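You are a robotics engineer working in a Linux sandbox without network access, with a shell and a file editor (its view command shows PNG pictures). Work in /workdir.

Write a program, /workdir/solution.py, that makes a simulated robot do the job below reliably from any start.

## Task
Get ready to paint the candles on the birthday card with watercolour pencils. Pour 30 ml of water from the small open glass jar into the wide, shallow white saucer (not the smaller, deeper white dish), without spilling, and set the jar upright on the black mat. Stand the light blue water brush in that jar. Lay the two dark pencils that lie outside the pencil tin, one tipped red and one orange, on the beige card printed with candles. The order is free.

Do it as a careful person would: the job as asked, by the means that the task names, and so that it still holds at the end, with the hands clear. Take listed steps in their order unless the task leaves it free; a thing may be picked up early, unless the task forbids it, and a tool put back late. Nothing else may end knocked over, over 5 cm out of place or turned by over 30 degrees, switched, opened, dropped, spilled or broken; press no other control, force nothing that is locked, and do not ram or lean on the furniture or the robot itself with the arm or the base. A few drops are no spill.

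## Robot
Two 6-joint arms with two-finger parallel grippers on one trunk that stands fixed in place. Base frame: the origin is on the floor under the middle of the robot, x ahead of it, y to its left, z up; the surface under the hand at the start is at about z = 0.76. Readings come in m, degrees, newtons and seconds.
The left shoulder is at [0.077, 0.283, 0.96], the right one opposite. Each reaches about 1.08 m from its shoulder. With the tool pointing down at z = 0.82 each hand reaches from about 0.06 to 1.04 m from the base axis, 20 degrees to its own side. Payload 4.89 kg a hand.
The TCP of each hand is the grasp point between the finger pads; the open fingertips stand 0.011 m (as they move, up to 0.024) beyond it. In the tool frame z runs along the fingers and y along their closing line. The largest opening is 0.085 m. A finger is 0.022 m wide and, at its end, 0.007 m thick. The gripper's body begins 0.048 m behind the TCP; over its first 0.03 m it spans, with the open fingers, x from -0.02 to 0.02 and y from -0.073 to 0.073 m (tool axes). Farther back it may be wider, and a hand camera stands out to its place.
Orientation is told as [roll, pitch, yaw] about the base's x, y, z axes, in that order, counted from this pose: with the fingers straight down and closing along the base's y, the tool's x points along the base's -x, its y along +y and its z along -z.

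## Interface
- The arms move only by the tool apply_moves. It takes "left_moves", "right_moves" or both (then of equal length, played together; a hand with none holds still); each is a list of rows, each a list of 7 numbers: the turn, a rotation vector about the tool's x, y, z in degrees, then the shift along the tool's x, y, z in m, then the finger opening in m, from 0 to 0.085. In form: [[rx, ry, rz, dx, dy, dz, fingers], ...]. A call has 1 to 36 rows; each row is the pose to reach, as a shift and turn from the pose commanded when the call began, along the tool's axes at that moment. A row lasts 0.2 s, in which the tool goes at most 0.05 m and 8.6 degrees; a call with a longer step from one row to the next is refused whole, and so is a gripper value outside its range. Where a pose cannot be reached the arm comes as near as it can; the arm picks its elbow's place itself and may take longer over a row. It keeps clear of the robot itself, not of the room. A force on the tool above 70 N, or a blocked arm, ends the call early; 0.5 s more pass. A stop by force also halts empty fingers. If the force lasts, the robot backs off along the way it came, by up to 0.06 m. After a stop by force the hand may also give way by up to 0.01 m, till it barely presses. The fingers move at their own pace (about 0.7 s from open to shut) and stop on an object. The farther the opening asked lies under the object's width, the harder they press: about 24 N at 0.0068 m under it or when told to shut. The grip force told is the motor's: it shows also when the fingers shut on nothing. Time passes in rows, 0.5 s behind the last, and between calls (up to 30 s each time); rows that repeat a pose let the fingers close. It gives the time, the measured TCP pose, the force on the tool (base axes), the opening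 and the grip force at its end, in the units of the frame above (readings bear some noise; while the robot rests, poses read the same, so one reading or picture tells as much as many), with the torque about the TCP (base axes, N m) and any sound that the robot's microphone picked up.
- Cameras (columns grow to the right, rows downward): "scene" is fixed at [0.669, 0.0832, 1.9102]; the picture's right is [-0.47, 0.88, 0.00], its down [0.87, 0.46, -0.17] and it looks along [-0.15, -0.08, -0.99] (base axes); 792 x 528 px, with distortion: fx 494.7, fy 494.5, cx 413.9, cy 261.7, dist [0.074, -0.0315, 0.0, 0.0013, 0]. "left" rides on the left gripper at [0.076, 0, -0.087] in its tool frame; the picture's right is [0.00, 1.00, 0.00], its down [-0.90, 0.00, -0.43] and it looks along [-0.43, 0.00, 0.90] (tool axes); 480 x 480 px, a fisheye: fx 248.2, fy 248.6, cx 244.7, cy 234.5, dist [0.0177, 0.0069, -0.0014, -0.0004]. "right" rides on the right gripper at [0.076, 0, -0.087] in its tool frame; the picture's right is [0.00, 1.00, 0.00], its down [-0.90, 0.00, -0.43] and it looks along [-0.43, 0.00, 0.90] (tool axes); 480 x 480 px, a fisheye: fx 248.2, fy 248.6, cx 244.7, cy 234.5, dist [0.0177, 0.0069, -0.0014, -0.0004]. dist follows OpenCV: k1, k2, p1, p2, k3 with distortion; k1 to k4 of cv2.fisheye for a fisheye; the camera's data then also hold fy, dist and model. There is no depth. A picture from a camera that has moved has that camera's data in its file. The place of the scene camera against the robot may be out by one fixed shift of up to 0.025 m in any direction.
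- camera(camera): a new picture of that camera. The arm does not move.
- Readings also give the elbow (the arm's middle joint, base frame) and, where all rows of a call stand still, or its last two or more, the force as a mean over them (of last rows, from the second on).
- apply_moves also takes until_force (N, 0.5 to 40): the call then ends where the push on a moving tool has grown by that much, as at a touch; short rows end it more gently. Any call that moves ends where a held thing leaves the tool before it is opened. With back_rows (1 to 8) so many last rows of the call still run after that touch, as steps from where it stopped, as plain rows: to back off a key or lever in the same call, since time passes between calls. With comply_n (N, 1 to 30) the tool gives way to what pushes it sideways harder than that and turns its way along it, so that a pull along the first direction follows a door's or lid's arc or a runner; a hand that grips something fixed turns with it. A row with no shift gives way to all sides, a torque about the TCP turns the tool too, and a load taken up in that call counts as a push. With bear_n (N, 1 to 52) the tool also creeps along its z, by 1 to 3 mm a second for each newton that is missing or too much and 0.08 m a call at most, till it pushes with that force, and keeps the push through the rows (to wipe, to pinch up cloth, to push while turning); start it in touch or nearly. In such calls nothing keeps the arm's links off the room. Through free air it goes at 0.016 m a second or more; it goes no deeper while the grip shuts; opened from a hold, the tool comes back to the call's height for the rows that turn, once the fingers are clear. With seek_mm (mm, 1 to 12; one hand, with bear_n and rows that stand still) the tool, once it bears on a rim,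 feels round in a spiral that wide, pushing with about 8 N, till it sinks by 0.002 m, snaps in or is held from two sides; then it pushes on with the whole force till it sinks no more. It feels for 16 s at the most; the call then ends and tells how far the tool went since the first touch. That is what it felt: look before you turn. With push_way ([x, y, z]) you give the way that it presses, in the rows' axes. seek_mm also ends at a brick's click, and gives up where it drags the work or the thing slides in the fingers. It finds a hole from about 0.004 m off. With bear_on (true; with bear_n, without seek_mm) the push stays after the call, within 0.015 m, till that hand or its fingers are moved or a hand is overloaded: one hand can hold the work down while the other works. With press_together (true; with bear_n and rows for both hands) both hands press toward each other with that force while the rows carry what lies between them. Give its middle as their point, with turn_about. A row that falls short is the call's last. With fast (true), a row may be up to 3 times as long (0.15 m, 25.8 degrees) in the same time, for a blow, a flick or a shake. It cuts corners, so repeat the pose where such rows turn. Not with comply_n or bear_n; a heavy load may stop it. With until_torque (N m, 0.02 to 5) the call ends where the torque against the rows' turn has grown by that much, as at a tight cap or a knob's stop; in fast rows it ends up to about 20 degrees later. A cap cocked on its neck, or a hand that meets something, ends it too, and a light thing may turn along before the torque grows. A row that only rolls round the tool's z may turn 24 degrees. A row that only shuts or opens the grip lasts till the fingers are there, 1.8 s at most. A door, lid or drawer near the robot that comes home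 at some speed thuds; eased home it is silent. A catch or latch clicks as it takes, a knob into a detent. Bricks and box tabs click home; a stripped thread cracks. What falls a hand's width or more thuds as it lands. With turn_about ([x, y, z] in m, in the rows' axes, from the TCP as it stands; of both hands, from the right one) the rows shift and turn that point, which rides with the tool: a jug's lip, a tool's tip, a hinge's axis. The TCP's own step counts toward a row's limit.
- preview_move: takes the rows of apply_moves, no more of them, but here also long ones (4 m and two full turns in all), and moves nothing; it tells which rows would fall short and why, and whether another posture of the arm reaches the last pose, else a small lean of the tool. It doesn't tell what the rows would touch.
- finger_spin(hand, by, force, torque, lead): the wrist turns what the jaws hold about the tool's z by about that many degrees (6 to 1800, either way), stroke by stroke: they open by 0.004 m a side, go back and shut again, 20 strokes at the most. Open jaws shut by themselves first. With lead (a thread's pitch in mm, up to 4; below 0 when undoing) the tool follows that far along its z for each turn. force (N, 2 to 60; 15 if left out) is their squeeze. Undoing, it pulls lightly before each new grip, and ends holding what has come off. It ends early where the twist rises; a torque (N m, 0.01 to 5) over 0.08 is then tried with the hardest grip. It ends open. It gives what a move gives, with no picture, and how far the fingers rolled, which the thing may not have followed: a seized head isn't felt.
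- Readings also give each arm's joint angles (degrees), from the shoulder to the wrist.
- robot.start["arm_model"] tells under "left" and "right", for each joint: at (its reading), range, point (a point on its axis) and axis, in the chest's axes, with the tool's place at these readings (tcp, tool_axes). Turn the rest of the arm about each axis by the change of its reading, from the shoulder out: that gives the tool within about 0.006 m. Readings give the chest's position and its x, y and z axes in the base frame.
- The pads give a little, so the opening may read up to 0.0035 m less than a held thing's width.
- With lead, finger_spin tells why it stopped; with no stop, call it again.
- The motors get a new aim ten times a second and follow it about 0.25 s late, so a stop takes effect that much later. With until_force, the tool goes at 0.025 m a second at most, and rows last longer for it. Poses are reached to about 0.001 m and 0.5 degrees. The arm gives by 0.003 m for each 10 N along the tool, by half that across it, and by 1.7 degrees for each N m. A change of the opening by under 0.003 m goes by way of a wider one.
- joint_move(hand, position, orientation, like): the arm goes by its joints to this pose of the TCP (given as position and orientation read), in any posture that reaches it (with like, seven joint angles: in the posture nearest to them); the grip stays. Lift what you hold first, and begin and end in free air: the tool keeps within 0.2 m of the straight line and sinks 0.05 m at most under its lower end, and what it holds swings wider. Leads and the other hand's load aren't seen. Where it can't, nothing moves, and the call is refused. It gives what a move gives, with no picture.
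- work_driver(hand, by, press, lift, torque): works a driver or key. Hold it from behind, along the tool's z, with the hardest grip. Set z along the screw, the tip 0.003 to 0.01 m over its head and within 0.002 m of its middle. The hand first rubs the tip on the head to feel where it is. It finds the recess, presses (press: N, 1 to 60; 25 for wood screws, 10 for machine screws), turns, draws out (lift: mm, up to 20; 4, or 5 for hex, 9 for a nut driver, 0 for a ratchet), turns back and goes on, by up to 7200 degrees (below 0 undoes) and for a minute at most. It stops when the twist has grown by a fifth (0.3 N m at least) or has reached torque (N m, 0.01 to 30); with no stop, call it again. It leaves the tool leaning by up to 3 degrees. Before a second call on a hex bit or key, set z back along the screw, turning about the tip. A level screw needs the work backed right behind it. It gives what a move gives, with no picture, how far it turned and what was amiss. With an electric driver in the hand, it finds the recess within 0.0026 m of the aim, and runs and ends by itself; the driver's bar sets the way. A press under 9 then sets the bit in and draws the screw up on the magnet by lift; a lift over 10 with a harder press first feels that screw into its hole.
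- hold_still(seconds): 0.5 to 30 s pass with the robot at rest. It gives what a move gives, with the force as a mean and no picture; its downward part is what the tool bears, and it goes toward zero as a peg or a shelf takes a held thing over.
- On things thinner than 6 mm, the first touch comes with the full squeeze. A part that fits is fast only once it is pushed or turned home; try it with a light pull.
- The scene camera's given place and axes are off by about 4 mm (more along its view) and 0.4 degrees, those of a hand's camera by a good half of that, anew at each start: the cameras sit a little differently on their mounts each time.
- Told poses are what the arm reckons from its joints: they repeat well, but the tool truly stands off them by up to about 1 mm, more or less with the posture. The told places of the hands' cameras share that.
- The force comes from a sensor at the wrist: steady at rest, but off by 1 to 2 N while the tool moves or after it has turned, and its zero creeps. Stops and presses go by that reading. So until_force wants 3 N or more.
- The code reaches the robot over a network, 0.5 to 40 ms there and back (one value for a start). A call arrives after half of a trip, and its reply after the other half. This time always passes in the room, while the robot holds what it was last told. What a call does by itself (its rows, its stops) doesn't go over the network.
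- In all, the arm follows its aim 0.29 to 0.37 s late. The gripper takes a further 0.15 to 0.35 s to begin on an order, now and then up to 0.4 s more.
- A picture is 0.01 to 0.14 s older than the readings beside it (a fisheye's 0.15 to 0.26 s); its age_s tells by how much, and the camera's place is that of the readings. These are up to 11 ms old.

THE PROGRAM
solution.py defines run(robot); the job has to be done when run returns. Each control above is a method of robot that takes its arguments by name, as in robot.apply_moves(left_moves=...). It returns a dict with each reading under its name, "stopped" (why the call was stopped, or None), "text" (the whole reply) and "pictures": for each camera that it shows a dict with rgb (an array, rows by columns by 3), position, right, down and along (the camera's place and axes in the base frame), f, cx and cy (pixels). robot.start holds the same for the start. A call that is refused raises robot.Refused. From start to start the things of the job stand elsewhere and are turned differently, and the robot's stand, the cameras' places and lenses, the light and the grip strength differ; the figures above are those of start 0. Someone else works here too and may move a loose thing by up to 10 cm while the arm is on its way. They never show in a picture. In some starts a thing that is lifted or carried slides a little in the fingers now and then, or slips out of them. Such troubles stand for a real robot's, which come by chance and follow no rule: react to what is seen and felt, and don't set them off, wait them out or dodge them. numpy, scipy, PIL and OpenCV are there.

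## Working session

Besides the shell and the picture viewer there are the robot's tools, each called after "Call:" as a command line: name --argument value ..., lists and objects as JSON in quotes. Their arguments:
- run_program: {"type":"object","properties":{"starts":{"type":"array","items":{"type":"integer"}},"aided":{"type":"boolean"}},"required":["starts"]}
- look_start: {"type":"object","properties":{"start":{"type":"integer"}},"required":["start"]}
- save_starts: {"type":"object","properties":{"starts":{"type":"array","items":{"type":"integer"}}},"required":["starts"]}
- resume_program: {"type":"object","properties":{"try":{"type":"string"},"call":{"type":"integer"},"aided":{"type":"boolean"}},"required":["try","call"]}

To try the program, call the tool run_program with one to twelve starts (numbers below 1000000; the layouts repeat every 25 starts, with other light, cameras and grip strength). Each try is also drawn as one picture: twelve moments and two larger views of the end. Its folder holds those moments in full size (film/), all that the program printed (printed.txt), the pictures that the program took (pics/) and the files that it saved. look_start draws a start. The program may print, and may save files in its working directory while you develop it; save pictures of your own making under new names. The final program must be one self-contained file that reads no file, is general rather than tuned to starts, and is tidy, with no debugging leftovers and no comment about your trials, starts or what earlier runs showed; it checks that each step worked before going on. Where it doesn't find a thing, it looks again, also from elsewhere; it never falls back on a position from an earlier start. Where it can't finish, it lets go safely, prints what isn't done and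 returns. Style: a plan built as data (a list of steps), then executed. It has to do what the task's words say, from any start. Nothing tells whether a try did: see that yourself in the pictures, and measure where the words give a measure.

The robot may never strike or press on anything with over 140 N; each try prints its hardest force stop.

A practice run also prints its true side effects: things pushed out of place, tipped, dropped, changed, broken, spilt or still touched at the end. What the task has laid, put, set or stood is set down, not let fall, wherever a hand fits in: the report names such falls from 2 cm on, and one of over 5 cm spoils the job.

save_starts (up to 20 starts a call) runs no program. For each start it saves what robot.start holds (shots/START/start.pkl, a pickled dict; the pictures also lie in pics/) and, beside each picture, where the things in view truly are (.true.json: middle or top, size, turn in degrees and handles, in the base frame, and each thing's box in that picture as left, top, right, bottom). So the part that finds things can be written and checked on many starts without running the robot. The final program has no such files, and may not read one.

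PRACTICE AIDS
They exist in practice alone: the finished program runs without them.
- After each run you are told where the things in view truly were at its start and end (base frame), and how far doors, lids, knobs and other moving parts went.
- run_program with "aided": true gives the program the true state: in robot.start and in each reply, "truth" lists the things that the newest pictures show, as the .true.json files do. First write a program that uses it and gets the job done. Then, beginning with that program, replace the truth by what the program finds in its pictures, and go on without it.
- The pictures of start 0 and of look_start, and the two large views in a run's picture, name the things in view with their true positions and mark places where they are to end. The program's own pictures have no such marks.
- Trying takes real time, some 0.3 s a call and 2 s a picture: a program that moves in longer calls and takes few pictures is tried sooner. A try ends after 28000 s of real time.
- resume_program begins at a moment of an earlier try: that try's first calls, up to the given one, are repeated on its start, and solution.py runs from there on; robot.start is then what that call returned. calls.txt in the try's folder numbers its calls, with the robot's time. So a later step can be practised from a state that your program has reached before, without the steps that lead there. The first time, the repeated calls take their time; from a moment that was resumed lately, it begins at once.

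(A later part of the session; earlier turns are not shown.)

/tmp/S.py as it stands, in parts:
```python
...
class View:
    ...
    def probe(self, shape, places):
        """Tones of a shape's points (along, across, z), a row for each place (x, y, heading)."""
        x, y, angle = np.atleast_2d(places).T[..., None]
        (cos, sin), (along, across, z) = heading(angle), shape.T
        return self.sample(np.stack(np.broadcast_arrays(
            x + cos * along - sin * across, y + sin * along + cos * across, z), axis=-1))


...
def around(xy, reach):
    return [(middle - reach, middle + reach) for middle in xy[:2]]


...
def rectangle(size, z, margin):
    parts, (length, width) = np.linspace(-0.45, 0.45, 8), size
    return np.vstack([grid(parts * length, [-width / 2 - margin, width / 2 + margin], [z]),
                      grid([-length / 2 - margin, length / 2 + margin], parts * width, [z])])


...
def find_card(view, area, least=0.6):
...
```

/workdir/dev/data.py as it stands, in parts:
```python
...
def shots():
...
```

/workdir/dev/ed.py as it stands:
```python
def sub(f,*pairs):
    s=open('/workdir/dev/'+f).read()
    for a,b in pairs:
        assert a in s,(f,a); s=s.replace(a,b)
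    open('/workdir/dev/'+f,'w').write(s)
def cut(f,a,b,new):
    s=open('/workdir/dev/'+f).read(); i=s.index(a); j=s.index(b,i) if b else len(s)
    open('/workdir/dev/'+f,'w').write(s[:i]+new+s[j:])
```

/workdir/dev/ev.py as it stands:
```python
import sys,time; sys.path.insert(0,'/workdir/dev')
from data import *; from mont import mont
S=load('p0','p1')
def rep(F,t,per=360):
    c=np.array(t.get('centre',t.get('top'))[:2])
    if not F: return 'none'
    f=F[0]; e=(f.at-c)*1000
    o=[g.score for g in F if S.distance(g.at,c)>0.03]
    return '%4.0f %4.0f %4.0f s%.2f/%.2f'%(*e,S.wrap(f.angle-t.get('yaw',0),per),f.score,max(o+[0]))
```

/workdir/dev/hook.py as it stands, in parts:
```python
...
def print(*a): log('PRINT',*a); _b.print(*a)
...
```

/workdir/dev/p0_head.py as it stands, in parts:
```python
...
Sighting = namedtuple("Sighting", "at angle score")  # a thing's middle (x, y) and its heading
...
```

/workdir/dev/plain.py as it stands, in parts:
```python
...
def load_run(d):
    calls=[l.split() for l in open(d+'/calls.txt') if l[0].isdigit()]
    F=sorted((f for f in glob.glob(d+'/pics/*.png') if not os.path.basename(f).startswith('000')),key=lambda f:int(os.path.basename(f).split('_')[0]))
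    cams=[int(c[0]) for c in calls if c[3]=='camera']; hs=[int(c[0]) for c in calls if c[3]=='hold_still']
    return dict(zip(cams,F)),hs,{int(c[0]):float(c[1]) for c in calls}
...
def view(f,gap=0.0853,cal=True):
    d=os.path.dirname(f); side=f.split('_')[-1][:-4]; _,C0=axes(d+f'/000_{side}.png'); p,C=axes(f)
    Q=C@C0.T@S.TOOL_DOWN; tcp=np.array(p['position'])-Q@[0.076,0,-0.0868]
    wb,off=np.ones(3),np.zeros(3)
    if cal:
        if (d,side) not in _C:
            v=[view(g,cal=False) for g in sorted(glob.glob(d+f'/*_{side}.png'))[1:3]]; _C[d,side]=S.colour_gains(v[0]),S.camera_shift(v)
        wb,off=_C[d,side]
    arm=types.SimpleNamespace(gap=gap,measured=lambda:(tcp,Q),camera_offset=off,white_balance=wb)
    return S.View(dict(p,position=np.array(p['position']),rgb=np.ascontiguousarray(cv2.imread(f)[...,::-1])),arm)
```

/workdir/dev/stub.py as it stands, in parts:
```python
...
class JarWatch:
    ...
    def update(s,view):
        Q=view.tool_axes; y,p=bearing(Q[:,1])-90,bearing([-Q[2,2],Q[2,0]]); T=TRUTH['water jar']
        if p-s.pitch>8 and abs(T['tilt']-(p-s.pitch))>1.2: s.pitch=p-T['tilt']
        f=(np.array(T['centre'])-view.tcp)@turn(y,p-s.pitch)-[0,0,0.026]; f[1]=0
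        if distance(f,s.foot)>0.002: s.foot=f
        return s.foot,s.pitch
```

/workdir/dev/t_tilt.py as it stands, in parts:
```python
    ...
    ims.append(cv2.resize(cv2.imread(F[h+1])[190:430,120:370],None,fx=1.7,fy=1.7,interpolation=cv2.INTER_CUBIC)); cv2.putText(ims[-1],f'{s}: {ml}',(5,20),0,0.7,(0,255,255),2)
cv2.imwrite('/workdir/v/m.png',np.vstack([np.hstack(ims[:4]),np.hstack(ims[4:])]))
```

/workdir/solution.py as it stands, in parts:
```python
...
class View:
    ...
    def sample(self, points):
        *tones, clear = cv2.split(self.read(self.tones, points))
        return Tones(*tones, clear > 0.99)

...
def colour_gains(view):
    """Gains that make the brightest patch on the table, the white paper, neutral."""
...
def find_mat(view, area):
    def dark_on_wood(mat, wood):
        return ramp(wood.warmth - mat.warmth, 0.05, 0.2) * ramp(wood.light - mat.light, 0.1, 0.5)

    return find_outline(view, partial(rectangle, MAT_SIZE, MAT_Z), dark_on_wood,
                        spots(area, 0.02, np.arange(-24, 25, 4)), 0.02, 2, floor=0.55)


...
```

Call:
run_program --starts '[100,1001,2002,3003,4004,5005,6006,7007,8008,9009,10010,11011]' --aided false

```text
start 100: the program ran to its end; ended at 265 s after 167 calls; force stops 0; side effects: none; picture: runs/041_start100/film.png
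truly, at the start (base frame, m): water jar middle [0.925, -0.035, 0.788], turned 70.0 degrees; mixing saucer middle [0.675, -0.29, 0.768], turned -90.0 degrees; craft mat top [0.838, 0.137, 0.762], turned -90.0 degrees; water brush middle [0.712, 0.072, 0.769], turned -91.0 degrees; scarlet pencil middle [0.397, 0.289, 0.763], turned -60.0 degrees; birthday card middle [0.85, 0.085, 0.763], its own corners [[0.731, 0.133, 0.763], [0.757, -0.004, 0.763], [0.969, 0.036, 0.763], [0.943, 0.173, 0.763]], 100% lying open; orange pencil middle [0.403, -0.167, 0.763], turned -86.0 degrees; lemon pencil middle [0.738, 0.364, 0.769], turned -119.0 degrees; yellow pencil middle [0.745, 0.359, 0.769], turned -119.0 degrees; cherry pencil middle [0.767, 0.347, 0.769], turned -119.0 degrees; magenta pencil middle [0.774, 0.343, 0.769], turned -119.0 degrees; crimson pencil middle [0.781, 0.34, 0.769], turned -119.0 degrees; violet pencil middle [0.788, 0.334, 0.769], turned -119.0 degrees; indigo pencil middle [0.795, 0.331, 0.769], turned -119.0 degrees; cobalt pencil middle [0.804, 0.329, 0.769], turned -119.0 degrees; navy pencil middle [0.81, 0.323, 0.769], turned -119.0 degrees
truly, at the end (base frame, m): water jar middle [0.676, 0.198, 0.788], turned 91.0 degrees; mixing saucer middle [0.675, -0.29, 0.768], turned -90.0 degrees; craft mat top [0.838, 0.137, 0.762], turned -90.0 degrees; water brush middle [0.671, 0.169, 0.82], turned 80.0 degrees; scarlet pencil middle [0.848, 0.106, 0.767], turned 11.0 degrees; birthday card middle [0.85, 0.085, 0.763], its own corners [[0.731, 0.133, 0.763], [0.757, -0.004, 0.763], [0.969, 0.036, 0.763], [0.943, 0.173, 0.763]], 100% lying open; orange pencil middle [0.854, 0.068, 0.767], turned 10.0 degrees; sponge middle [0.66, -0.42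, 0.776]; paint rag middle [0.665, -0.585, 0.762], its own corners [[0.595, -0.523, 0.76], [0.594, -0.53, 0.762], [0.598, -0.529, 0.764], [0.601, -0.525, 0.765]], 27% lying open
truly, parts that move: small spray bottle trigger turns from 0 (shut) to 20 (open) degrees: -0 at the start, -0 to -0 on the way, -0 at the end; heat tool switch slides from 0 (shut) to 12 (open) mm: 0 at the start, 0 to 0 on the way, 0 at the end
Done; about 32 ml poured.

start 1001: the program ran to its end; ended at 2406 s after 1096 calls; force stops 0; side effects: none; picture: runs/041_start1001/film.png
truly, at the start (base frame, m): water jar middle [1.002, 0.062, 0.788], turned -106.0 degrees; mixing saucer middle [0.677, -0.128, 0.768], turned -91.0 degrees; craft mat top [0.838, 0.287, 0.762], turned -90.0 degrees; water brush middle [0.712, 0.223, 0.769], turned -84.0 degrees; scarlet pencil middle [0.415, 0.183, 0.763], turned -76.0 degrees; birthday card middle [0.85, 0.235, 0.763], its own corners [[0.731, 0.284, 0.763], [0.757, 0.146, 0.763], [0.969, 0.186, 0.763], [0.943, 0.323, 0.763]], 100% lying open; orange pencil middle [0.531, -0.062, 0.763], turned -38.0 degrees; sponge middle [0.66, -0.27, 0.776]; brush cap middle [0.65, -0.007, 0.768], turned 10.0 degrees; small spray bottle trigger middle [0.791, -0.48, 0.94], turned to -0.0 degrees (shut 0.0, open 20.0); paint rag middle [0.665, -0.435, 0.762], its own corners [[0.595, -0.373, 0.76], [0.594, -0.38, 0.762], [0.598, -0.379, 0.764], [0.602, -0.375, 0.765]], 27% lying open; lemon pencil middle [0.738, 0.514, 0.769], turned -119.0 degrees; yellow pencil middle [0.745, 0.51, 0.769], turned -119.0 degrees
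truly, at the end (base frame, m): water jar middle [0.683, 0.361, 0.788], turned -96.0 degrees; mixing saucer middle [0.677, -0.128, 0.768], turned -91.0 degrees; craft mat top [0.838, 0.287, 0.762], turned -90.0 degrees; water brush middle [0.712, 0.223, 0.769], turned -84.0 degrees; scarlet pencil middle [0.846, 0.257, 0.767], turned 11.0 degrees; birthday card middle [0.85, 0.235, 0.763], its own corners [[0.731, 0.284, 0.763], [0.757, 0.146, 0.763], [0.969, 0.186, 0.763], [0.943, 0.323, 0.763]], 100% lying open; orange pencil middle [0.853, 0.216, 0.767], turned 11.0 degrees; paint rag middle [0.665, -0.435, 0.762], its own corners [[0.595, -0.373, 0.76], [0.594, -0.38, 0.762], [0.598, -0.379, 0.764], [0.602, -0.375, 0.765]], 27% lying open; small spray bottle trigger middle [0.791, -0.48, 0.94], turned to -0.0 degrees (shut 0.0, open 20.0)
truly, parts that move: small spray bottle trigger turns from 0 (shut) to 20 (open) degrees: -0 at the start, -0 to -0 on the way, -0 at the end; heat tool switch slides from 0 (shut) to 12 (open) mm: 0 at the start, 0 to 0 on the way, 0 at the end
Trouble: the card cannot be made out from close by
Trouble: the card cannot be made out from close by
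Trouble: the card cannot be made out from close by
Trouble: the card cannot be made out from close by
Trouble: the card cannot be made out from close by
Trouble: the card cannot be made out from close by
Trouble: the card cannot be made out from close by
Trouble: the card cannot be made out from close by
Trouble: the card cannot be made out from close by
Trouble: the card cannot be made out from close by
Trouble: the pencil is not to be found
Trouble: the card cannot be made out from close by
Trouble: the pencil is not to be found
Trouble: the card cannot be made out from close by
Trouble: the pencil is not to be found
Trouble: the card cannot be made out from close by
Trouble: the pencil is not to be found
Trouble: the card cannot be made out from close by
Not done: set the jar upright on the mat
Not done: stand the water brush in the jar
Not done: lay one pencil on the card
Not done: lay both pencils on the card

start 2002: the program ran to its end; ended at 275 s after 178 calls; force stops 0; side effects: none; picture: runs/041_start2002/film.png
truly, at the start (base frame, m): water jar middle [0.973, -0.041, 0.788], turned 26.0 degrees; mixing saucer middle [0.675, -0.24, 0.768], turned -90.0 degrees; craft mat top [0.838, 0.187, 0.762], turned -90.0 degrees; water brush middle [0.712, 0.122, 0.769], turned -86.0 degrees; scarlet pencil middle [0.347, 0.187, 0.763], turned 85.0 degrees; birthday card middle [0.85, 0.135, 0.763], its own corners [[0.731, 0.183, 0.763], [0.757, 0.046, 0.763], [0.969, 0.086, 0.763], [0.943, 0.223, 0.763]], 100% lying open; orange pencil middle [0.481, 0.042, 0.763], turned 52.0 degrees; sponge middle [0.66, -0.37, 0.776]; brush cap middle [0.65, -0.107, 0.768], turned 10.0 degrees; lemon pencil middle [0.738, 0.414, 0.769],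 turned -119.0 degrees; yellow pencil middle [0.745, 0.409, 0.769], turned -119.0 degrees; cherry pencil middle [0.767, 0.397, 0.769], turned -119.0 degrees; magenta pencil middle [0.774, 0.393, 0.769], turned -119.0 degrees; crimson pencil middle [0.781, 0.39, 0.769], turned -119.0 degrees; violet pencil middle [0.788, 0.384, 0.769], turned -119.0 degrees; indigo pencil middle [0.795, 0.381, 0.769], turned -119.0 degrees
truly, at the end (base frame, m): water jar middle [0.676, 0.251, 0.788], turned 6.0 degrees; mixing saucer middle [0.675, -0.24, 0.768], turned -90.0 degrees; craft mat top [0.838, 0.187, 0.762], turned -90.0 degrees; water brush middle [0.673, 0.222, 0.82], turned 85.0 degrees; scarlet pencil middle [0.853, 0.114, 0.767], turned 11.0 degrees; birthday card middle [0.85, 0.135, 0.763], its own corners [[0.731, 0.183, 0.763], [0.757, 0.046, 0.763], [0.969, 0.086, 0.763], [0.943, 0.223, 0.763]], 100% lying open; orange pencil middle [0.847, 0.153, 0.767], turned 11.0 degrees; paint rag middle [0.665, -0.535, 0.762], its own corners [[0.595, -0.473, 0.76], [0.594, -0.48, 0.762], [0.598, -0.479, 0.764], [0.602, -0.475, 0.765]], 27% lying open; sponge middle [0.66, -0.37, 0.776]; small spray bottle trigger middle [0.791, -0.58, 0.94], turned to -0.0 degrees (shut 0.0, open 20.0)
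truly, parts that move: small spray bottle trigger turns from 0 (shut) to 20 (open) degrees: -0 at the start, -0 to -0 on the way, -0 at the end; heat tool switch slides from 0 (shut) to 12 (open) mm: 0 at the start, 0 to 0 on the way, 0 at the end
Done; about 29 ml poured.

start 3003: the program ran to its end; ended at 276 s after 177 calls; force stops 0; side effects: none; picture: runs/041_start3003/film.png
truly, at the start (base frame, m): water jar middle [0.957, -0.047, 0.788], turned -167.0 degrees; mixing saucer middle [0.675, -0.29, 0.768], turned -90.0 degrees; craft mat top [0.838, 0.137, 0.762], turned -90.0 degrees; water brush middle [0.712, 0.072, 0.769], turned -87.0 degrees; scarlet pencil middle [0.443, 0.263, 0.763], turned -160.0 degrees; birthday card middle [0.85, 0.085, 0.763], its own corners [[0.731, 0.133, 0.763], [0.757, -0.004, 0.763], [0.969, 0.036, 0.763], [0.943, 0.173, 0.763]], 100% lying open; orange pencil middle [0.471, -0.266, 0.763], turned 173.0 degrees; brush cap middle [0.65, -0.157, 0.768], turned 10.0 degrees; lemon pencil middle [0.738, 0.364, 0.769], turned -119.0 degrees; yellow pencil middle [0.745, 0.359, 0.769], turned -119.0 degrees; cherry pencil middle [0.767, 0.347, 0.769], turned -119.0 degrees; magenta pencil middle [0.774, 0.343, 0.769], turned -119.0 degrees; crimson pencil middle [0.781, 0.34, 0.769], turned -119.0 degrees; violet pencil middle [0.788, 0.334, 0.769], turned -119.0 degrees; indigo pencil middle [0.795, 0.331, 0.769], turned -119.0 degrees; cobalt pencil middle [0.804, 0.329, 0.769], turned -119.0 degrees
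truly, at the end (base frame, m): water jar middle [0.678, 0.199, 0.788], turned 168.0 degrees; mixing saucer middle [0.675, -0.29, 0.768], turned -90.0 degrees; craft mat top [0.838, 0.137, 0.762], turned -90.0 degrees; water brush middle [0.674, 0.17, 0.82], turned 89.0 degrees; scarlet pencil middle [0.847, 0.106, 0.767], turned -171.0 degrees; birthday card middle [0.85, 0.085, 0.763], its own corners [[0.731, 0.133, 0.763], [0.757, -0.004, 0.763], [0.969, 0.036, 0.763], [0.943, 0.173, 0.763]], 100% lying open; orange pencil middle [0.852, 0.066, 0.767], turned -170.0 degrees; sponge middle [0.66, -0.42, 0.776]; paint rag middle [0.665, -0.585, 0.762], its own corners [[0.595, -0.523, 0.76], [0.594, -0.53, 0.762], [0.598, -0.529, 0.764], [0.601, -0.525, 0.765]], 27% lying open; small spray bottle trigger middle [0.791, -0.63, 0.94], turned to -0.0 degrees (shut 0.0, open 20.0)
truly, parts that move: small spray bottle trigger turns from 0 (shut) to 20 (open) degrees: -0 at the start, -0 to -0 on the way, -0 at the end; heat tool switch slides from 0 (shut) to 12 (open) mm: 0 at the start, 0 to 0 on the way, 0 at the end
Done; about 27 ml poured.

start 4004: the program ran to its end; ended at 271 s after 169 calls; force stops 0; side effects: none; picture: runs/041_start4004/film.png
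truly, at the start (base frame, m): water jar middle [0.969, -0.159, 0.788], turned 120.0 degrees; mixing saucer middle [0.626, -0.293, 0.768], turned 97.0 degrees; craft mat top [0.838, 0.137, 0.762], turned -90.0 degrees; water brush middle [0.712, 0.072, 0.769], turned -86.0 degrees; scarlet pencil middle [0.432, 0.389, 0.763], turned 146.0 degrees; birthday card middle [0.85, 0.085, 0.763], its own corners [[0.731, 0.133, 0.763], [0.757, -0.004, 0.763], [0.969, 0.036, 0.763], [0.943, 0.173, 0.763]], 100% lying open; orange pencil middle [0.463, -0.288, 0.763], turned 93.0 degrees; brush cap middle [0.65, -0.157, 0.768], turned 10.0 degrees; sponge middle [0.66, -0.42, 0.776]; lemon pencil middle [0.738, 0.364, 0.769], turned -119.0 degrees; yellow pencil middle [0.745, 0.359, 0.769], turned -119.0 degrees; scrap paper middle [0.791, -0.092, 0.763], its own corners [[0.69, -0.013, 0.763], [0.677, -0.152, 0.763], [0.892, -0.171, 0.763], [0.905, -0.032, 0.763]], 100% lying open; cherry pencil middle [0.767, 0.347, 0.769], turned -119.0 degrees; magenta pencil middle [0.774, 0.343, 0.769], turned -119.0 degrees; crimson pencil middle [0.781, 0.34, 0.769], turned -119.0 degrees; violet pencil middle [0.788, 0.334, 0.769], turned -119.0 degrees
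truly, at the end (base frame, m): water jar middle [0.677, 0.205, 0.788], turned 145.0 degrees; mixing saucer middle [0.626, -0.293, 0.768], turned 97.0 degrees; craft mat top [0.838, 0.137, 0.762], turned -90.0 degrees; water brush middle [0.674, 0.176, 0.82], turned 99.0 degrees; scarlet pencil middle [0.852, 0.065, 0.767], turned -170.0 degrees; birthday card middle [0.85, 0.085, 0.763], its own corners [[0.731, 0.133, 0.763], [0.757, -0.004, 0.763], [0.969, 0.036, 0.763], [0.943, 0.173, 0.763]], 100% lying open; orange pencil middle [0.846, 0.104, 0.767], turned -169.0 degrees; sponge middle [0.66, -0.42, 0.776]; paint rag middle [0.665, -0.585, 0.762], its own corners [[0.595, -0.523, 0.76], [0.594, -0.53, 0.762], [0.598, -0.529, 0.764], [0.601, -0.525, 0.765]], 27% lying open; small spray bottle trigger middle [0.791, -0.63, 0.94], turned to -0.0 degrees (shut 0.0, open 20.0)
truly, parts that move: small spray bottle trigger turns from 0 (shut) to 20 (open) degrees: -0 at the start, -0 to -0 on the way, -0 at the end; heat tool switch slides from 0 (shut) to 12 (open) mm: 0 at the start, 0 to 0 on the way, 0 at the end
Done; about 29 ml poured.

start 5005: the program ran to its end; ended at 318 s after 211 calls; force stops 0; side effects: none; picture: runs/041_start5005/film.png
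truly, at the start (base frame, m): water jar middle [0.774, -0.133, 0.788], turned -101.0 degrees; mixing saucer middle [0.625, -0.24, 0.768], turned -90.0 degrees; craft mat top [0.788, 0.187, 0.762], turned -90.0 degrees; water brush middle [0.662, 0.122, 0.769], turned -96.0 degrees; scarlet pencil middle [0.343, 0.221, 0.763], turned 158.0 degrees; birthday card middle [0.8, 0.135, 0.763], its own corners [[0.681, 0.183, 0.763], [0.707, 0.046, 0.763], [0.919, 0.086, 0.763], [0.893, 0.223, 0.763]], 100% lying open; orange pencil middle [0.341, -0.211, 0.763], turned 8.0 degrees; cherry pencil middle [0.717, 0.397, 0.769], turned -119.0 degrees; magenta pencil middle [0.724, 0.393, 0.769], turned -119.0 degrees; yellow pencil middle [0.695, 0.409, 0.769], turned -119.0 degrees; crimson pencil middle [0.731, 0.39, 0.769], turned -119.0 degrees; violet pencil middle [0.738, 0.384, 0.769], turned -119.0 degrees; lemon pencil middle [0.688, 0.414, 0.769], turned -119.0 degrees; indigo pencil middle [0.745, 0.381, 0.769], turned -119.0 degrees; cobalt pencil middle [0.754, 0.379, 0.769], turned -119.0 degrees; sponge middle [0.61, -0.37, 0.776]
truly, at the end (base frame, m): water jar middle [0.624, 0.249, 0.788], turned -62.0 degrees; mixing saucer middle [0.625, -0.24, 0.768], turned -90.0 degrees; craft mat top [0.788, 0.187, 0.762], turned -90.0 degrees; water brush middle [0.62, 0.22, 0.82], turned 93.0 degrees; scarlet pencil middle [0.804, 0.115, 0.767], turned -169.0 degrees; birthday card middle [0.8, 0.135, 0.763], its own corners [[0.681, 0.183, 0.763], [0.707, 0.046, 0.763], [0.919, 0.086, 0.763], [0.893, 0.223, 0.763]], 100% lying open; orange pencil middle [0.797, 0.154, 0.767], turned 11.0 degrees; paint rag middle [0.615, -0.535, 0.762], its own corners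 [[0.545, -0.473, 0.76], [0.544, -0.48, 0.762], [0.548, -0.479, 0.764], [0.552, -0.475, 0.765]], 27% lying open; small spray bottle trigger middle [0.741, -0.58, 0.94], turned to -0.0 degrees (shut 0.0, open 20.0); sponge middle [0.61, -0.37, 0.776]; lemon pencil middle [0.688, 0.414, 0.769], turned -119.0 degrees; pencil tin lid middle [0.675, 0.665, 0.763], turned -86.0 degrees; yellow pencil middle [0.695, 0.409, 0.769], turned -119.0 degrees
truly, parts that move: small spray bottle trigger turns from 0 (shut) to 20 (open) degrees: -0 at the start, -0 to -0 on the way, -0 at the end; heat tool switch slides from 0 (shut) to 12 (open) mm: 0 at the start, 0 to 0 on the way, 0 at the end
Done; about 29 ml poured.

start 6006: the program ran to its end; ended at 361 s after 220 calls; force stops 0; side effects: none; picture: runs/041_start6006/film.png
truly, at the start (base frame, m): water jar middle [0.987, -0.007, 0.788], turned 16.0 degrees; mixing saucer middle [0.653, -0.303, 0.768], turned -180.0 degrees; craft mat top [0.838, 0.137, 0.762], turned -90.0 degrees; water brush middle [0.712, 0.072, 0.769], turned -85.0 degrees; scarlet pencil middle [0.364, 0.072, 0.763], turned -63.0 degrees; birthday card middle [0.85, 0.085, 0.763], its own corners [[0.731, 0.133, 0.763], [0.757, -0.004, 0.763], [0.969, 0.036, 0.763], [0.943, 0.173, 0.763]], 100% lying open; orange pencil middle [0.513, -0.273, 0.763], turned -100.0 degrees; brush cap middle [0.65, -0.157, 0.768], turned 10.0 degrees; lemon pencil middle [0.738, 0.364, 0.769], turned -119.0 degrees; yellow pencil middle [0.745, 0.359, 0.769], turned -119.0 degrees; cherry pencil middle [0.767, 0.347, 0.769], turned -119.0 degrees; sponge middle [0.66, -0.42, 0.776]; magenta pencil middle [0.774, 0.343, 0.769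], turned -119.0 degrees; crimson pencil middle [0.781, 0.34, 0.769], turned -119.0 degrees; violet pencil middle [0.788, 0.334, 0.769], turned -119.0 degrees; indigo pencil middle [0.795, 0.331, 0.769], turned -119.0 degrees
truly, at the end (base frame, m): water jar middle [0.676, 0.199, 0.788], turned 91.0 degrees; mixing saucer middle [0.653, -0.303, 0.768], turned -180.0 degrees; craft mat top [0.838, 0.137, 0.762], turned -90.0 degrees; water brush middle [0.671, 0.17, 0.82], turned 80.0 degrees; scarlet pencil middle [0.845, 0.105, 0.767], turned 11.0 degrees; birthday card middle [0.85, 0.085, 0.763], its own corners [[0.731, 0.133, 0.763], [0.757, -0.004, 0.763], [0.969, 0.036, 0.763], [0.943, 0.173, 0.763]], 100% lying open; orange pencil middle [0.852, 0.066, 0.767], turned 11.0 degrees; sponge middle [0.66, -0.42, 0.776]; paint rag middle [0.665, -0.585, 0.762], its own corners [[0.595, -0.523, 0.76], [0.594, -0.53, 0.762], [0.598, -0.529, 0.764], [0.601, -0.525, 0.765]], 27% lying open; small spray bottle trigger middle [0.791, -0.63, 0.94], turned to -0.0 degrees (shut 0.0, open 20.0)
truly, parts that move: small spray bottle trigger turns from 0 (shut) to 20 (open) degrees: -0 at the start, -0 to -0 on the way, -0 at the end; heat tool switch slides from 0 (shut) to 12 (open) mm: 0 at the start, 0 to 0 on the way, 0 at the end
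Done; about 29 ml poured.

start 7007: the program ran to its end; ended at 261 s after 159 calls; force stops 0; side effects: none; picture: runs/041_start7007/film.png
truly, at the start (base frame, m): water jar middle [0.796, -0.229, 0.788], turned 134.0 degrees; mixing saucer middle [0.625, -0.34, 0.768], turned -90.0 degrees; craft mat top [0.788, 0.087, 0.762], turned -90.0 degrees; water brush middle [0.662, 0.022, 0.769], turned -95.0 degrees; scarlet pencil middle [0.364, 0.308, 0.763], turned -21.0 degrees; birthday card middle [0.8, 0.035, 0.763], its own corners [[0.681, 0.083, 0.763], [0.707, -0.054, 0.763], [0.919, -0.014, 0.763], [0.893, 0.123, 0.763]], 100% lying open; orange pencil middle [0.32, 0.029, 0.763], turned -76.0 degrees; brush cap middle [0.6, -0.207, 0.768], turned 10.0 degrees; lemon pencil middle [0.688, 0.314, 0.769], turned -119.0 degrees; yellow pencil middle [0.695, 0.309, 0.769], turned -119.0 degrees; cherry pencil middle [0.717, 0.297, 0.769], turned -119.0 degrees; magenta pencil middle [0.724, 0.293, 0.769], turned -119.0 degrees; crimson pencil middle [0.731, 0.29, 0.769], turned -119.0 degrees; violet pencil middle [0.738, 0.284, 0.769], turned -119.0 degrees; indigo pencil middle [0.745, 0.281, 0.769], turned -119.0 degrees; cobalt pencil middle [0.754, 0.279, 0.769], turned -119.0 degrees
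truly, at the end (base frame, m): water jar middle [0.629, 0.152, 0.788], turned 164.0 degrees; mixing saucer middle [0.625, -0.34, 0.768], turned -90.0 degrees; craft mat top [0.788, 0.087, 0.762], turned -90.0 degrees; water brush middle [0.622, 0.124, 0.82], turned 80.0 degrees; scarlet pencil middle [0.797, 0.054, 0.767], turned 10.0 degrees; birthday card middle [0.8, 0.035, 0.763], its own corners [[0.681, 0.083, 0.763], [0.707, -0.054, 0.763], [0.919, -0.014, 0.763], [0.893, 0.123, 0.763]], 100% lying open; orange pencil middle [0.805, 0.015, 0.767], turned 11.0 degrees; sponge middle [0.61, -0.47, 0.776]; paint rag middle [0.615, -0.635, 0.762], its own corners [[0.545, -0.573, 0.76], [0.544, -0.58, 0.762], [0.548, -0.579, 0.764], [0.551, -0.575, 0.765]], 27% lying open; small spray bottle trigger middle [0.741, -0.68, 0.94], turned to -0.0 degrees (shut 0.0, open 20.0); pencil tin lid middle [0.675, 0.565, 0.763], turned -86.0 degrees; chipboard gift tag middle [0.61, 0.735, 0.761], turned -82.0 degrees
truly, parts that move: small spray bottle trigger turns from 0 (shut) to 20 (open) degrees: -0 at the start, -0 to -0 on the way, -0 at the end; heat tool switch slides from 0 (shut) to 12 (open) mm: 0 at the start, 0 to 0 on the way, 0 at the end
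Done; about 32 ml poured.

start 8008: the program ran to its end; ended at 275 s after 170 calls; force stops 0; side effects: none; picture: runs/041_start8008/film.png
truly, at the start (base frame, m): water jar middle [0.72, -0.001, 0.789], turned -175.0 degrees; mixing saucer middle [0.504, -0.298, 0.768], turned 178.0 degrees; craft mat top [0.738, 0.137, 0.762], turned -90.0 degrees; water brush middle [0.612, 0.072, 0.769], turned -96.0 degrees; scarlet pencil middle [0.375, 0.459, 0.763], turned -24.0 degrees; birthday card middle [0.75, 0.085, 0.763], its own corners [[0.631, 0.133, 0.763], [0.657, -0.004, 0.763], [0.869, 0.036, 0.763], [0.843, 0.173, 0.763]], 100% lying open; orange pencil middle [0.397, -0.165, 0.763], turned -178.0 degrees; brush cap middle [0.55, -0.157, 0.768], turned 10.0 degrees; scrap paper middle [0.691, -0.092, 0.763], its own corners [[0.59, -0.013, 0.763], [0.577, -0.152, 0.763], [0.792, -0.171, 0.763], [0.805, -0.032, 0.763]], 100% lying open; cherry pencil middle [0.667, 0.347, 0.769], turned -119.0 degrees; magenta pencil middle [0.674, 0.343, 0.769], turned -119.0 degrees; yellow pencil middle [0.645, 0.359, 0.769], turned -119.0 degrees; crimson pencil middle [0.681, 0.34, 0.769], turned -119.0 degrees; lemon pencil middle [0.638, 0.364, 0.769], turned -119.0 degrees; violet pencil middle [0.688, 0.335, 0.769], turned -119.0 degrees; indigo pencil middle [0.695, 0.331, 0.769], turned -119.0 degrees
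truly, at the end (base frame, m): water jar middle [0.574, 0.194, 0.788], turned -155.0 degrees; mixing saucer middle [0.504, -0.298, 0.768], turned 178.0 degrees; craft mat top [0.738, 0.137, 0.762], turned -90.0 degrees; water brush middle [0.568, 0.165, 0.82], turned 81.0 degrees; scarlet pencil middle [0.746, 0.105, 0.767], turned 10.0 degrees; birthday card middle [0.75, 0.085, 0.763], its own corners [[0.631, 0.133, 0.763], [0.657, -0.004, 0.763], [0.869, 0.036, 0.763], [0.843, 0.173, 0.763]], 100% lying open; orange pencil middle [0.751, 0.066, 0.767], turned -170.0 degrees; sponge middle [0.56, -0.42, 0.776]; small spray bottle trigger middle [0.691, -0.63, 0.94], turned to -0.0 degrees (shut 0.0, open 20.0); paint rag middle [0.565, -0.585, 0.762], its own corners [[0.495, -0.523, 0.76], [0.494, -0.53, 0.762], [0.498, -0.529, 0.764], [0.501, -0.525, 0.765]], 27% lying open; pencil tin lid middle [0.625, 0.615, 0.763], turned -86.0 degrees; lemon pencil middle [0.638, 0.364, 0.769], turned -119.0 degrees; yellow pencil middle [0.645, 0.359, 0.769], turned -119.0 degrees; small spray bottle middle [0.72, -0.64, 0.872], turned -20.0 degrees; chipboard gift tag middle [0.56, 0.785, 0.761], turned -82.0 degrees; cherry pencil middle [0.667, 0.347, 0.769], turned -119.0 degrees
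truly, parts that move: small spray bottle trigger turns from 0 (shut) to 20 (open) degrees: -0 at the start, -0 to -0 on the way, -0 at the end; heat tool switch slides from 0 (shut) to 12 (open) mm: 0 at the start, 0 to 0 on the way, 0 at the end
Done; about 27 ml poured.

start 9009: the program ran to its end; ended at 358 s after 243 calls; force stops 0; side effects: none; picture: runs/041_start9009/film.png
truly, at the start (base frame, m): water jar middle [0.847, -0.047, 0.788], turned -30.0 degrees; mixing saucer middle [0.575, -0.19, 0.768], turned -90.0 degrees; craft mat top [0.738, 0.237, 0.762], turned -90.0 degrees; water brush middle [0.612, 0.172, 0.769], turned -88.0 degrees; scarlet pencil middle [0.33, 0.353, 0.763], turned -97.0 degrees; birthday card middle [0.75, 0.185, 0.763], its own corners [[0.631, 0.233, 0.763], [0.657, 0.096, 0.763], [0.869, 0.136, 0.763], [0.843, 0.273, 0.763]], 100% lying open; orange pencil middle [0.358, -0.109, 0.763], turned 175.0 degrees; brush cap middle [0.55, -0.057, 0.768], turned 10.0 degrees; scrap paper middle [0.691, 0.008, 0.763], its own corners [[0.59, 0.087, 0.763], [0.577, -0.052, 0.763], [0.792, -0.071, 0.763], [0.805, 0.068, 0.763]], 100% lying open; sponge middle [0.56, -0.32, 0.776]; heat tool switch middle [0.81, -0.282, 0.81], slid to 0.0 (shut 0.0, open 0.012); heat tool middle [0.796, -0.279, 0.783], turned -10.0 degrees; lemon pencil middle [0.638, 0.464, 0.769], turned -119.0 degrees; yellow pencil middle [0.645, 0.459, 0.769], turned -119.0 degrees; cherry pencil middle [0.667, 0.447, 0.769], turned -119.0 degrees; magenta pencil middle [0.674, 0.443, 0.769], turned -119.0 degrees
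truly, at the end (base frame, m): water jar middle [0.574, 0.293, 0.788], turned 0.0 degrees; mixing saucer middle [0.575, -0.19, 0.768], turned -90.0 degrees; craft mat top [0.738, 0.237, 0.762], turned -90.0 degrees; water brush middle [0.573, 0.264, 0.82], turned 89.0 degrees; scarlet pencil middle [0.752, 0.165, 0.767], turned -170.0 degrees; birthday card middle [0.75, 0.185, 0.763], its own corners [[0.631, 0.233, 0.763], [0.657, 0.096, 0.763], [0.869, 0.136, 0.763], [0.843, 0.273, 0.763]], 100% lying open; orange pencil middle [0.747, 0.205, 0.767], turned -170.0 degrees; small spray bottle trigger middle [0.691, -0.53, 0.94], turned to -0.0 degrees (shut 0.0, open 20.0); paint rag middle [0.565, -0.485, 0.762], its own corners [[0.495, -0.423, 0.76], [0.494, -0.43, 0.762], [0.498, -0.429, 0.764], [0.502, -0.425, 0.765]], 27% lying open; sponge middle [0.56, -0.32, 0.776]; lemon pencil middle [0.638, 0.464, 0.769], turned -119.0 degrees; yellow pencil middle [0.645, 0.459, 0.769], turned -119.0 degrees; small spray bottle middle [0.72, -0.54, 0.872], turned -20.0 degrees; cherry pencil middle [0.667, 0.447, 0.769], turned -119.0 degrees; magenta pencil middle [0.674, 0.443, 0.769], turned -119.0 degrees; crimson pencil middle [0.681, 0.44, 0.769], turned -119.0 degrees
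truly, parts that move: heat tool switch slides from 0 (shut) to 12 (open) mm: 0 at the start, 0 to 0 on the way, 0 at the end; small spray bottle trigger turns from 0 (shut) to 20 (open) degrees: -0 at the start, -0 to -0 on the way, -0 at the end
Done; about 30 ml poured.

start 10010: the program ran to its end; ended at 242 s after 156 calls; force stops 0; side effects: none; picture: runs/041_start10010/film.png
truly, at the start (base frame, m): water jar middle [0.816, -0.121, 0.788], turned 167.0 degrees; mixing saucer middle [0.7, -0.239, 0.768], turned -89.0 degrees; craft mat top [0.838, 0.187, 0.762], turned -90.0 degrees; water brush middle [0.712, 0.122, 0.769], turned -96.0 degrees; scarlet pencil middle [0.416, 0.224, 0.763], turned 163.0 degrees; birthday card middle [0.85, 0.135, 0.763], its own corners [[0.731, 0.183, 0.763], [0.757, 0.046, 0.763], [0.969, 0.086, 0.763], [0.943, 0.223, 0.763]], 100% lying open; orange pencil middle [0.41, 0.06, 0.763], turned -169.0 degrees; sponge middle [0.66, -0.37, 0.776]; brush cap middle [0.65, -0.107, 0.768], turned 10.0 degrees; small spray bottle trigger middle [0.791, -0.58, 0.94], turned to -0.0 degrees (shut 0.0, open 20.0); heat tool switch middle [0.91, -0.332, 0.81], slid to 0.0 (shut 0.0, open 0.012); scrap paper middle [0.791, -0.042, 0.763], its own corners [[0.69, 0.037, 0.763], [0.677, -0.102, 0.763], [0.892, -0.121, 0.763], [0.905, 0.018, 0.763]], 100% lying open; lemon pencil middle [0.738, 0.414, 0.769], turned -119.0 degrees; heat tool middle [0.896, -0.329, 0.783], turned -10.0 degrees; yellow pencil middle [0.745, 0.409, 0.769], turned -119.0 degrees; cherry pencil middle [0.767, 0.397, 0.769], turned -119.0 degrees
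truly, at the end (base frame, m): water jar middle [0.673, 0.248, 0.788], turned -164.0 degrees; mixing saucer middle [0.7, -0.239, 0.768], turned -89.0 degrees; craft mat top [0.838, 0.187, 0.762], turned -90.0 degrees; water brush middle [0.67, 0.219, 0.82], turned 51.0 degrees; scarlet pencil middle [0.846, 0.153, 0.767], turned -169.0 degrees; birthday card middle [0.85, 0.135, 0.763], its own corners [[0.731, 0.183, 0.763], [0.757, 0.046, 0.763], [0.969, 0.086, 0.763], [0.943, 0.223, 0.763]], 100% lying open; orange pencil middle [0.851, 0.114, 0.767], turned -170.0 degrees; paint rag middle [0.665, -0.535, 0.762], its own corners [[0.595, -0.473, 0.76], [0.594, -0.48, 0.762], [0.598, -0.479, 0.764], [0.602, -0.475, 0.765]], 27% lying open; sponge middle [0.66, -0.37, 0.776]; small spray bottle trigger middle [0.791, -0.58, 0.94], turned to -0.0 degrees (shut 0.0, open 20.0)
truly, parts that move: small spray bottle trigger turns from 0 (shut) to 20 (open) degrees: -0 at the start, -0 to -0 on the way, -0 at the end; heat tool switch slides from 0 (shut) to 12 (open) mm: 0 at the start, 0 to 0 on the way, 0 at the end
Done; about 30 ml poured.

start 11011: the program ran to its end; ended at 288 s after 182 calls; force stops 0; side effects: none; picture: runs/041_start11011/film.png
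truly, at the start (base frame, m): water jar middle [0.931, 0.132, 0.788], turned -171.0 degrees; mixing saucer middle [0.625, -0.19, 0.768], turned -90.0 degrees; craft mat top [0.788, 0.237, 0.762], turned -90.0 degrees; water brush middle [0.662, 0.172, 0.769], turned -88.0 degrees; scarlet pencil middle [0.471, 0.576, 0.763], turned 108.0 degrees; birthday card middle [0.8, 0.185, 0.763], its own corners [[0.681, 0.233, 0.763], [0.707, 0.096, 0.763], [0.919, 0.136, 0.763], [0.893, 0.273, 0.763]], 100% lying open; orange pencil middle [0.441, 0.28, 0.763], turned -1.0 degrees; lemon pencil middle [0.688, 0.464, 0.769], turned -119.0 degrees; yellow pencil middle [0.695, 0.459, 0.769], turned -119.0 degrees; cherry pencil middle [0.717, 0.447, 0.769], turned -119.0 degrees; magenta pencil middle [0.724, 0.443, 0.769], turned -119.0 degrees; crimson pencil middle [0.731, 0.44, 0.769], turned -119.0 degrees; violet pencil middle [0.738, 0.434, 0.769], turned -119.0 degrees; indigo pencil middle [0.745, 0.431, 0.769], turned -119.0 degrees; cobalt pencil middle [0.754, 0.429, 0.769], turned -119.0 degrees; navy pencil middle [0.76, 0.423, 0.769], turned -119.0 degrees
truly, at the end (base frame, m): water jar middle [0.623, 0.293, 0.788], turned 135.0 degrees; mixing saucer middle [0.625, -0.19, 0.768], turned -90.0 degrees; craft mat top [0.788, 0.237, 0.762], turned -90.0 degrees; water brush middle [0.622, 0.264, 0.82], turned 89.0 degrees; scarlet pencil middle [0.802, 0.165, 0.767], turned -170.0 degrees; birthday card middle [0.8, 0.185, 0.763], its own corners [[0.681, 0.233, 0.763], [0.707, 0.096, 0.763], [0.919, 0.136, 0.763], [0.893, 0.273, 0.763]], 100% lying open; orange pencil middle [0.797, 0.203, 0.767], turned 11.0 degrees; paint rag middle [0.615, -0.485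, 0.762], its own corners [[0.545, -0.423, 0.76], [0.544, -0.43, 0.762], [0.548, -0.429, 0.764], [0.552, -0.425, 0.765]], 27% lying open; small spray bottle trigger middle [0.741, -0.53, 0.94], turned to -0.0 degrees (shut 0.0, open 20.0); sponge middle [0.61, -0.32, 0.776]; lemon pencil middle [0.688, 0.464, 0.769], turned -119.0 degrees; yellow pencil middle [0.695, 0.459, 0.769], turned -119.0 degrees
truly, parts that move: small spray bottle trigger turns from 0 (shut) to 20 (open) degrees: -0 at the start, -0 to -0 on the way, -0 at the end; heat tool switch slides from 0 (shut) to 12 (open) mm: 0 at the start, 0 to 0 on the way, 0 at the end
Done; about 29 ml poured.
```

```bash
cd /workdir/dev && cat > t_card.py <<'E'
from plain import *
d='/workdir/runs/041_start1001'; F,hs,T=load_run(d); N=sorted(F); h=hs[0]
n=next(b for a,b in zip(N,N[1:]) if a>h and b-a>3); i=N.index(n); ims=[]
for k in N[:1]+N[3:4]+N[i+2:i+3]+N[i+9:i+10]+N[i+16:i+17]+N[i+24:i+25]:
    v=view(F[k]); c=S.find_card(v,S.around([0.85,0.235],0.12))
    inner,outer=(v.probe(S.rectangle(S.CARD_SIZE,S.CARD_Z,m),[0.85,0.235,10.7]) for m in (-0.008,0.008))
    print(k,F[k][-14:],c[:1],'w-r',np.round(np.percentile((inner.warmth-inner.redness)[inner.seen],[10,50,90]),3),'r',np.round(np.percentile(inner.redness[inner.seen],[10,50,90]),3),'dl',np.round(np.percentile((inner.light-outer.light)[inner.seen],[10,50,90]),2),inner.seen.mean())
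    ims.append(np.uint8(np.clip(v.rgb,0,255))[...,::-1])
import plain; print(plain._C)
cv2.imwrite('/workdir/v/m.png',np.vstack([np.hstack(ims[:3]),np.hstack(ims[3:])]))
E
python t_card.py
```

```text
3 s/004_left.png [] w-r [0.046 0.052 0.059] r [0.017 0.023 0.046] dl [0.5  0.83 1.23] 1.0
10 /013_right.png [Sighting(at=array([0.84925, 0.23275]), angle=np.float64(10.875), score=0.8155918121337891)] w-r [0.119 0.125 0.131] r [0.032 0.038 0.057] dl [0.73 0.9  1.05] 1.0
139 s/163_left.png [] w-r [0.049 0.058 0.069] r [0.017 0.026 0.041] dl [0.55 1.01 1.44] 1.0
155 s/182_left.png [] w-r [0.052 0.057 0.064] r [0.017 0.024 0.036] dl [0.54 0.97 1.57] 1.0
171 s/200_left.png [] w-r [0.052 0.058 0.066] r [0.016 0.025 0.036] dl [0.53 1.02 1.51] 1.0
193 s/224_left.png [] w-r [0.038 0.051 0.061] r [0.014 0.019 0.079] dl [0.46 0.91 1.11] 0.84375
{('/workdir/runs/041_start1001/pics', 'left'): (array([1.02219943, 0.98912576, 0.98867481]), array([ 0.003  ,  0.00025, -0.0005 ])), ('/workdir/runs/041_start1001/pics', 'right'): (array([1.00114563, 0.99784158, 1.00101279]), array([-0.002 ,  0.0015,  0.003 ]))}
```

View /workdir/v/m.png

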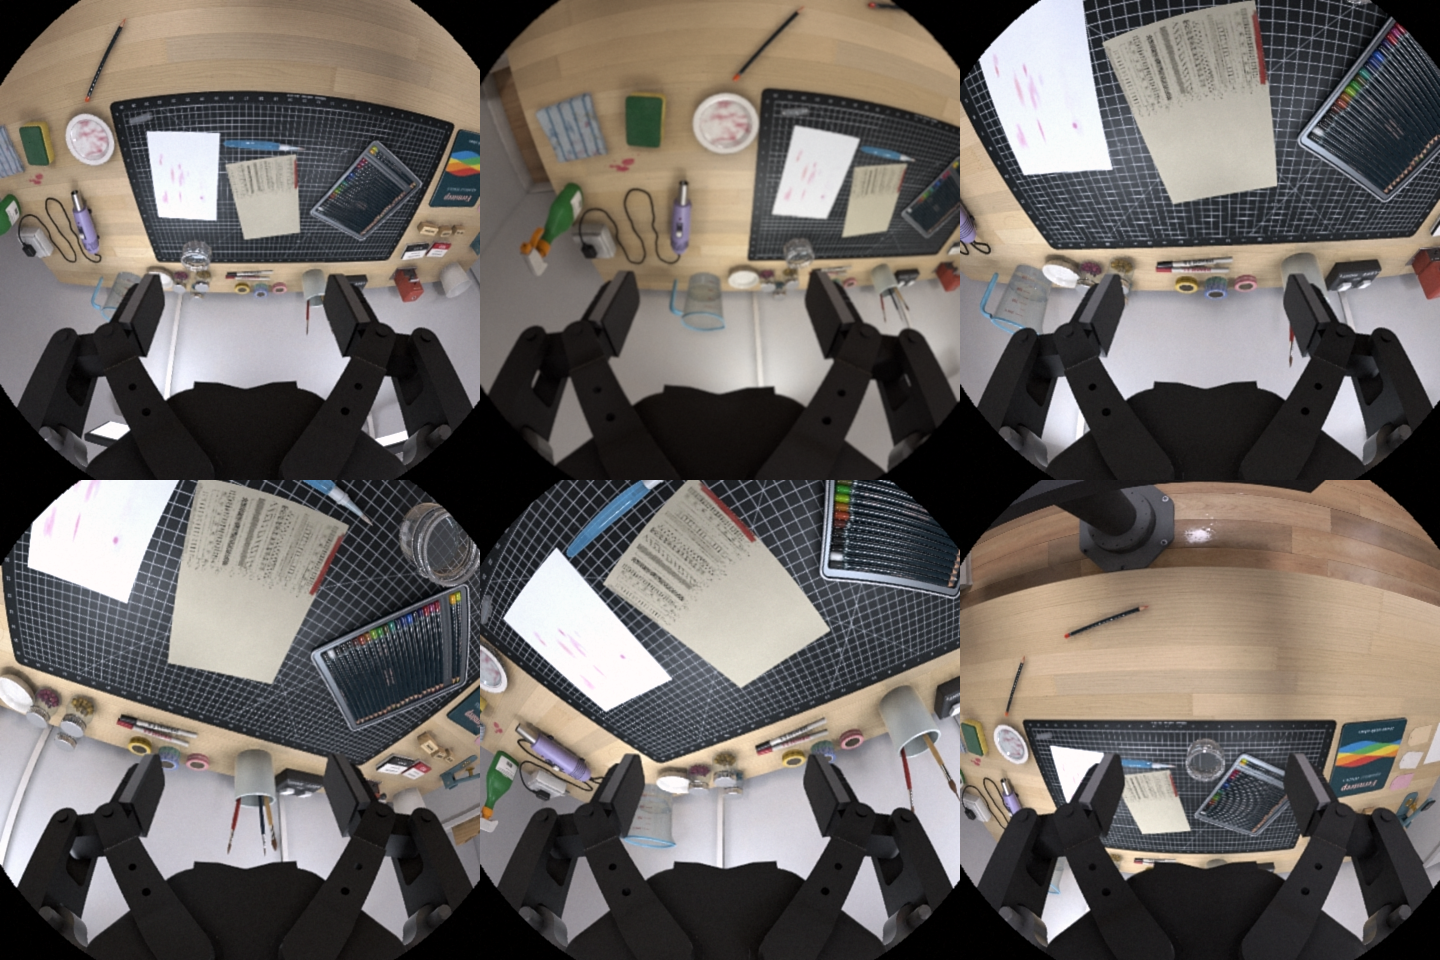

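```bash
cd /workdir/dev && cp ../solution.py final_041.py && cat > t_wb.py <<'E'
from plain import *
R=[];seen=set()
for d in sorted(glob.glob('/workdir/runs/0[124]*'),reverse=True):
    s=d.split('start')[1]; r=os.path.basename(d)[:3]
    if s in seen or r not in ('011','012','013','017','022','023','024','027','028','029','041'): continue
    seen.add(s)
    V={side:view(sorted(glob.glob(d+f'/pics/0[01]?_{side}.png'))[1],cal=False) for side in ('left','right')}
    mat=S.find_mat(V['left'],[(0.7,0.95),(0.03,0.35)])[0]
    for side,v in V.items():
        def patch(dx,dy,hx,hy):
            x,y=np.mgrid[-hx:hx:0.004,-hy:hy:0.004]; t=v.sample(np.dstack([x+mat.at[0]+dx,y+mat.at[1]+dy,0*x+S.MAT_Z]))
            return [np.median(a[t.seen]) for a in t[:3]]
        g=np.log(S.colour_gains(v))
        x,y=np.mgrid[0.35:1.05:0.004,-0.3:0.4:0.004]; t=v.sample(np.dstack([x,y,0*x+S.MAT_Z]))
        R.append(dict(id=s+side[0],d=d,side=side,mat_at=mat.at,cur=[0,g[2]-g[0],g[1]-g[0]],paper=patch(-0.047,-0.229,0.07,0.04),card=patch(0.05,-0.045,0.04,0.04),mat=patch(-0.16,0.06,0.04,0.04),wood=patch(-0.3,-0.15,0.05,0.2),T=t))
pickle.dump(R,open('wb.pkl','wb')); print(len(R))
A={k:np.array([r[k] for r in R]) for k in ('cur','paper','card','mat','wood')}
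for ref in ('none','cur','paper','mat','wood'):
    for th in ('card','wood','mat','paper'):
        e=A[th]-A.get(ref,0); y=e[:,1]-e[:,2]
        print(ref,th,'yellow %.3f sd %.3f [%.3f %.3f]'%(y.mean(),y.std(),y.min(),y.max()),'red %.3f sd %.3f [%.3f %.3f]'%(e[:,2].mean(),e[:,2].std(),e[:,2].min(),e[:,2].max()))
e=A['card']-A['cur']
for i in np.argsort(e[:,1]-e[:,2])[[0,1,2,3,4,5,6,7,-2,-1]]: print(R[i]['id'],*[f"{k} {np.exp(A[k][i,0])-8:.0f} {np.round(A[k][i,1:],3)}" for k in A])
E
time python t_wb.py
```

```text
Traceback (most recent call last):
  File "/workdir/dev/t_wb.py", line 8, in <module>
    mat=S.find_mat(V['left'],[(0.7,0.95),(0.03,0.35)])[0]
        ~~~~~~~~~~~~~~~~~~~~~~~~~~~~~~~~~~~~~~~~~~~~~~^^^
IndexError: list index out of range

real	0m8.170s
user	0m7.529s
sys	0m0.610s
```

```bash
cd /workdir/dev && cat >> plain.py <<'E'
LAY={int(m['id'][4:-1]):np.array((m['truth']['craft mat'].get('top') or m['truth']['craft mat']['centre'])[:2]) for m in shots()}
LAY.update({20:np.array([.888,.287]),21:np.array([.788,.187]),22:np.array([.738,.187]),23:np.array([.888,.187]),24:np.array([.838,.287])})
def pics(d,side): return sorted(glob.glob(d+f'/pics/*_{side}.png'),key=lambda f:int(os.path.basename(f).split('_')[0]))
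E
python - <<'E'
from ed import *
sub('plain.py',("sorted(glob.glob(d+f'/*_{side}.png'))[1:3]","pics(d[:-5],side)[1:3]"))
sub('t_wb.py',("sorted(glob.glob(d+f'/pics/0[01]?_{side}.png'))[1]","pics(d,side)[1]"),("mat=S.find_mat(V['left'],[(0.7,0.95),(0.03,0.35)])[0]","mat=S.Sighting(LAY[int(s)%25],0,1)"))
E
time python t_wb.py
```

```text
numpy/_core/fromnumeric.py:3860: RuntimeWarning: Mean of empty slice.
  return _methods._mean(a, axis=axis, dtype=dtype,
numpy/_core/_methods.py:144: RuntimeWarning: invalid value encountered in divide
  ret = ret.dtype.type(ret / rcount)
Traceback (most recent call last):
  File "/workdir/dev/t_wb.py", line 16, in <module>
    pickle.dump(R,open('wb.pkl','wb')); print(len(R))
    ~~~~~~~~~~~^^^^^^^^^^^^^^^^^^^^^^^
_pickle.PicklingError: Can't pickle <class 'S.Tones'>: import of module 'S' failed

real	0m10.612s
user	0m9.804s
sys	0m0.873s
```

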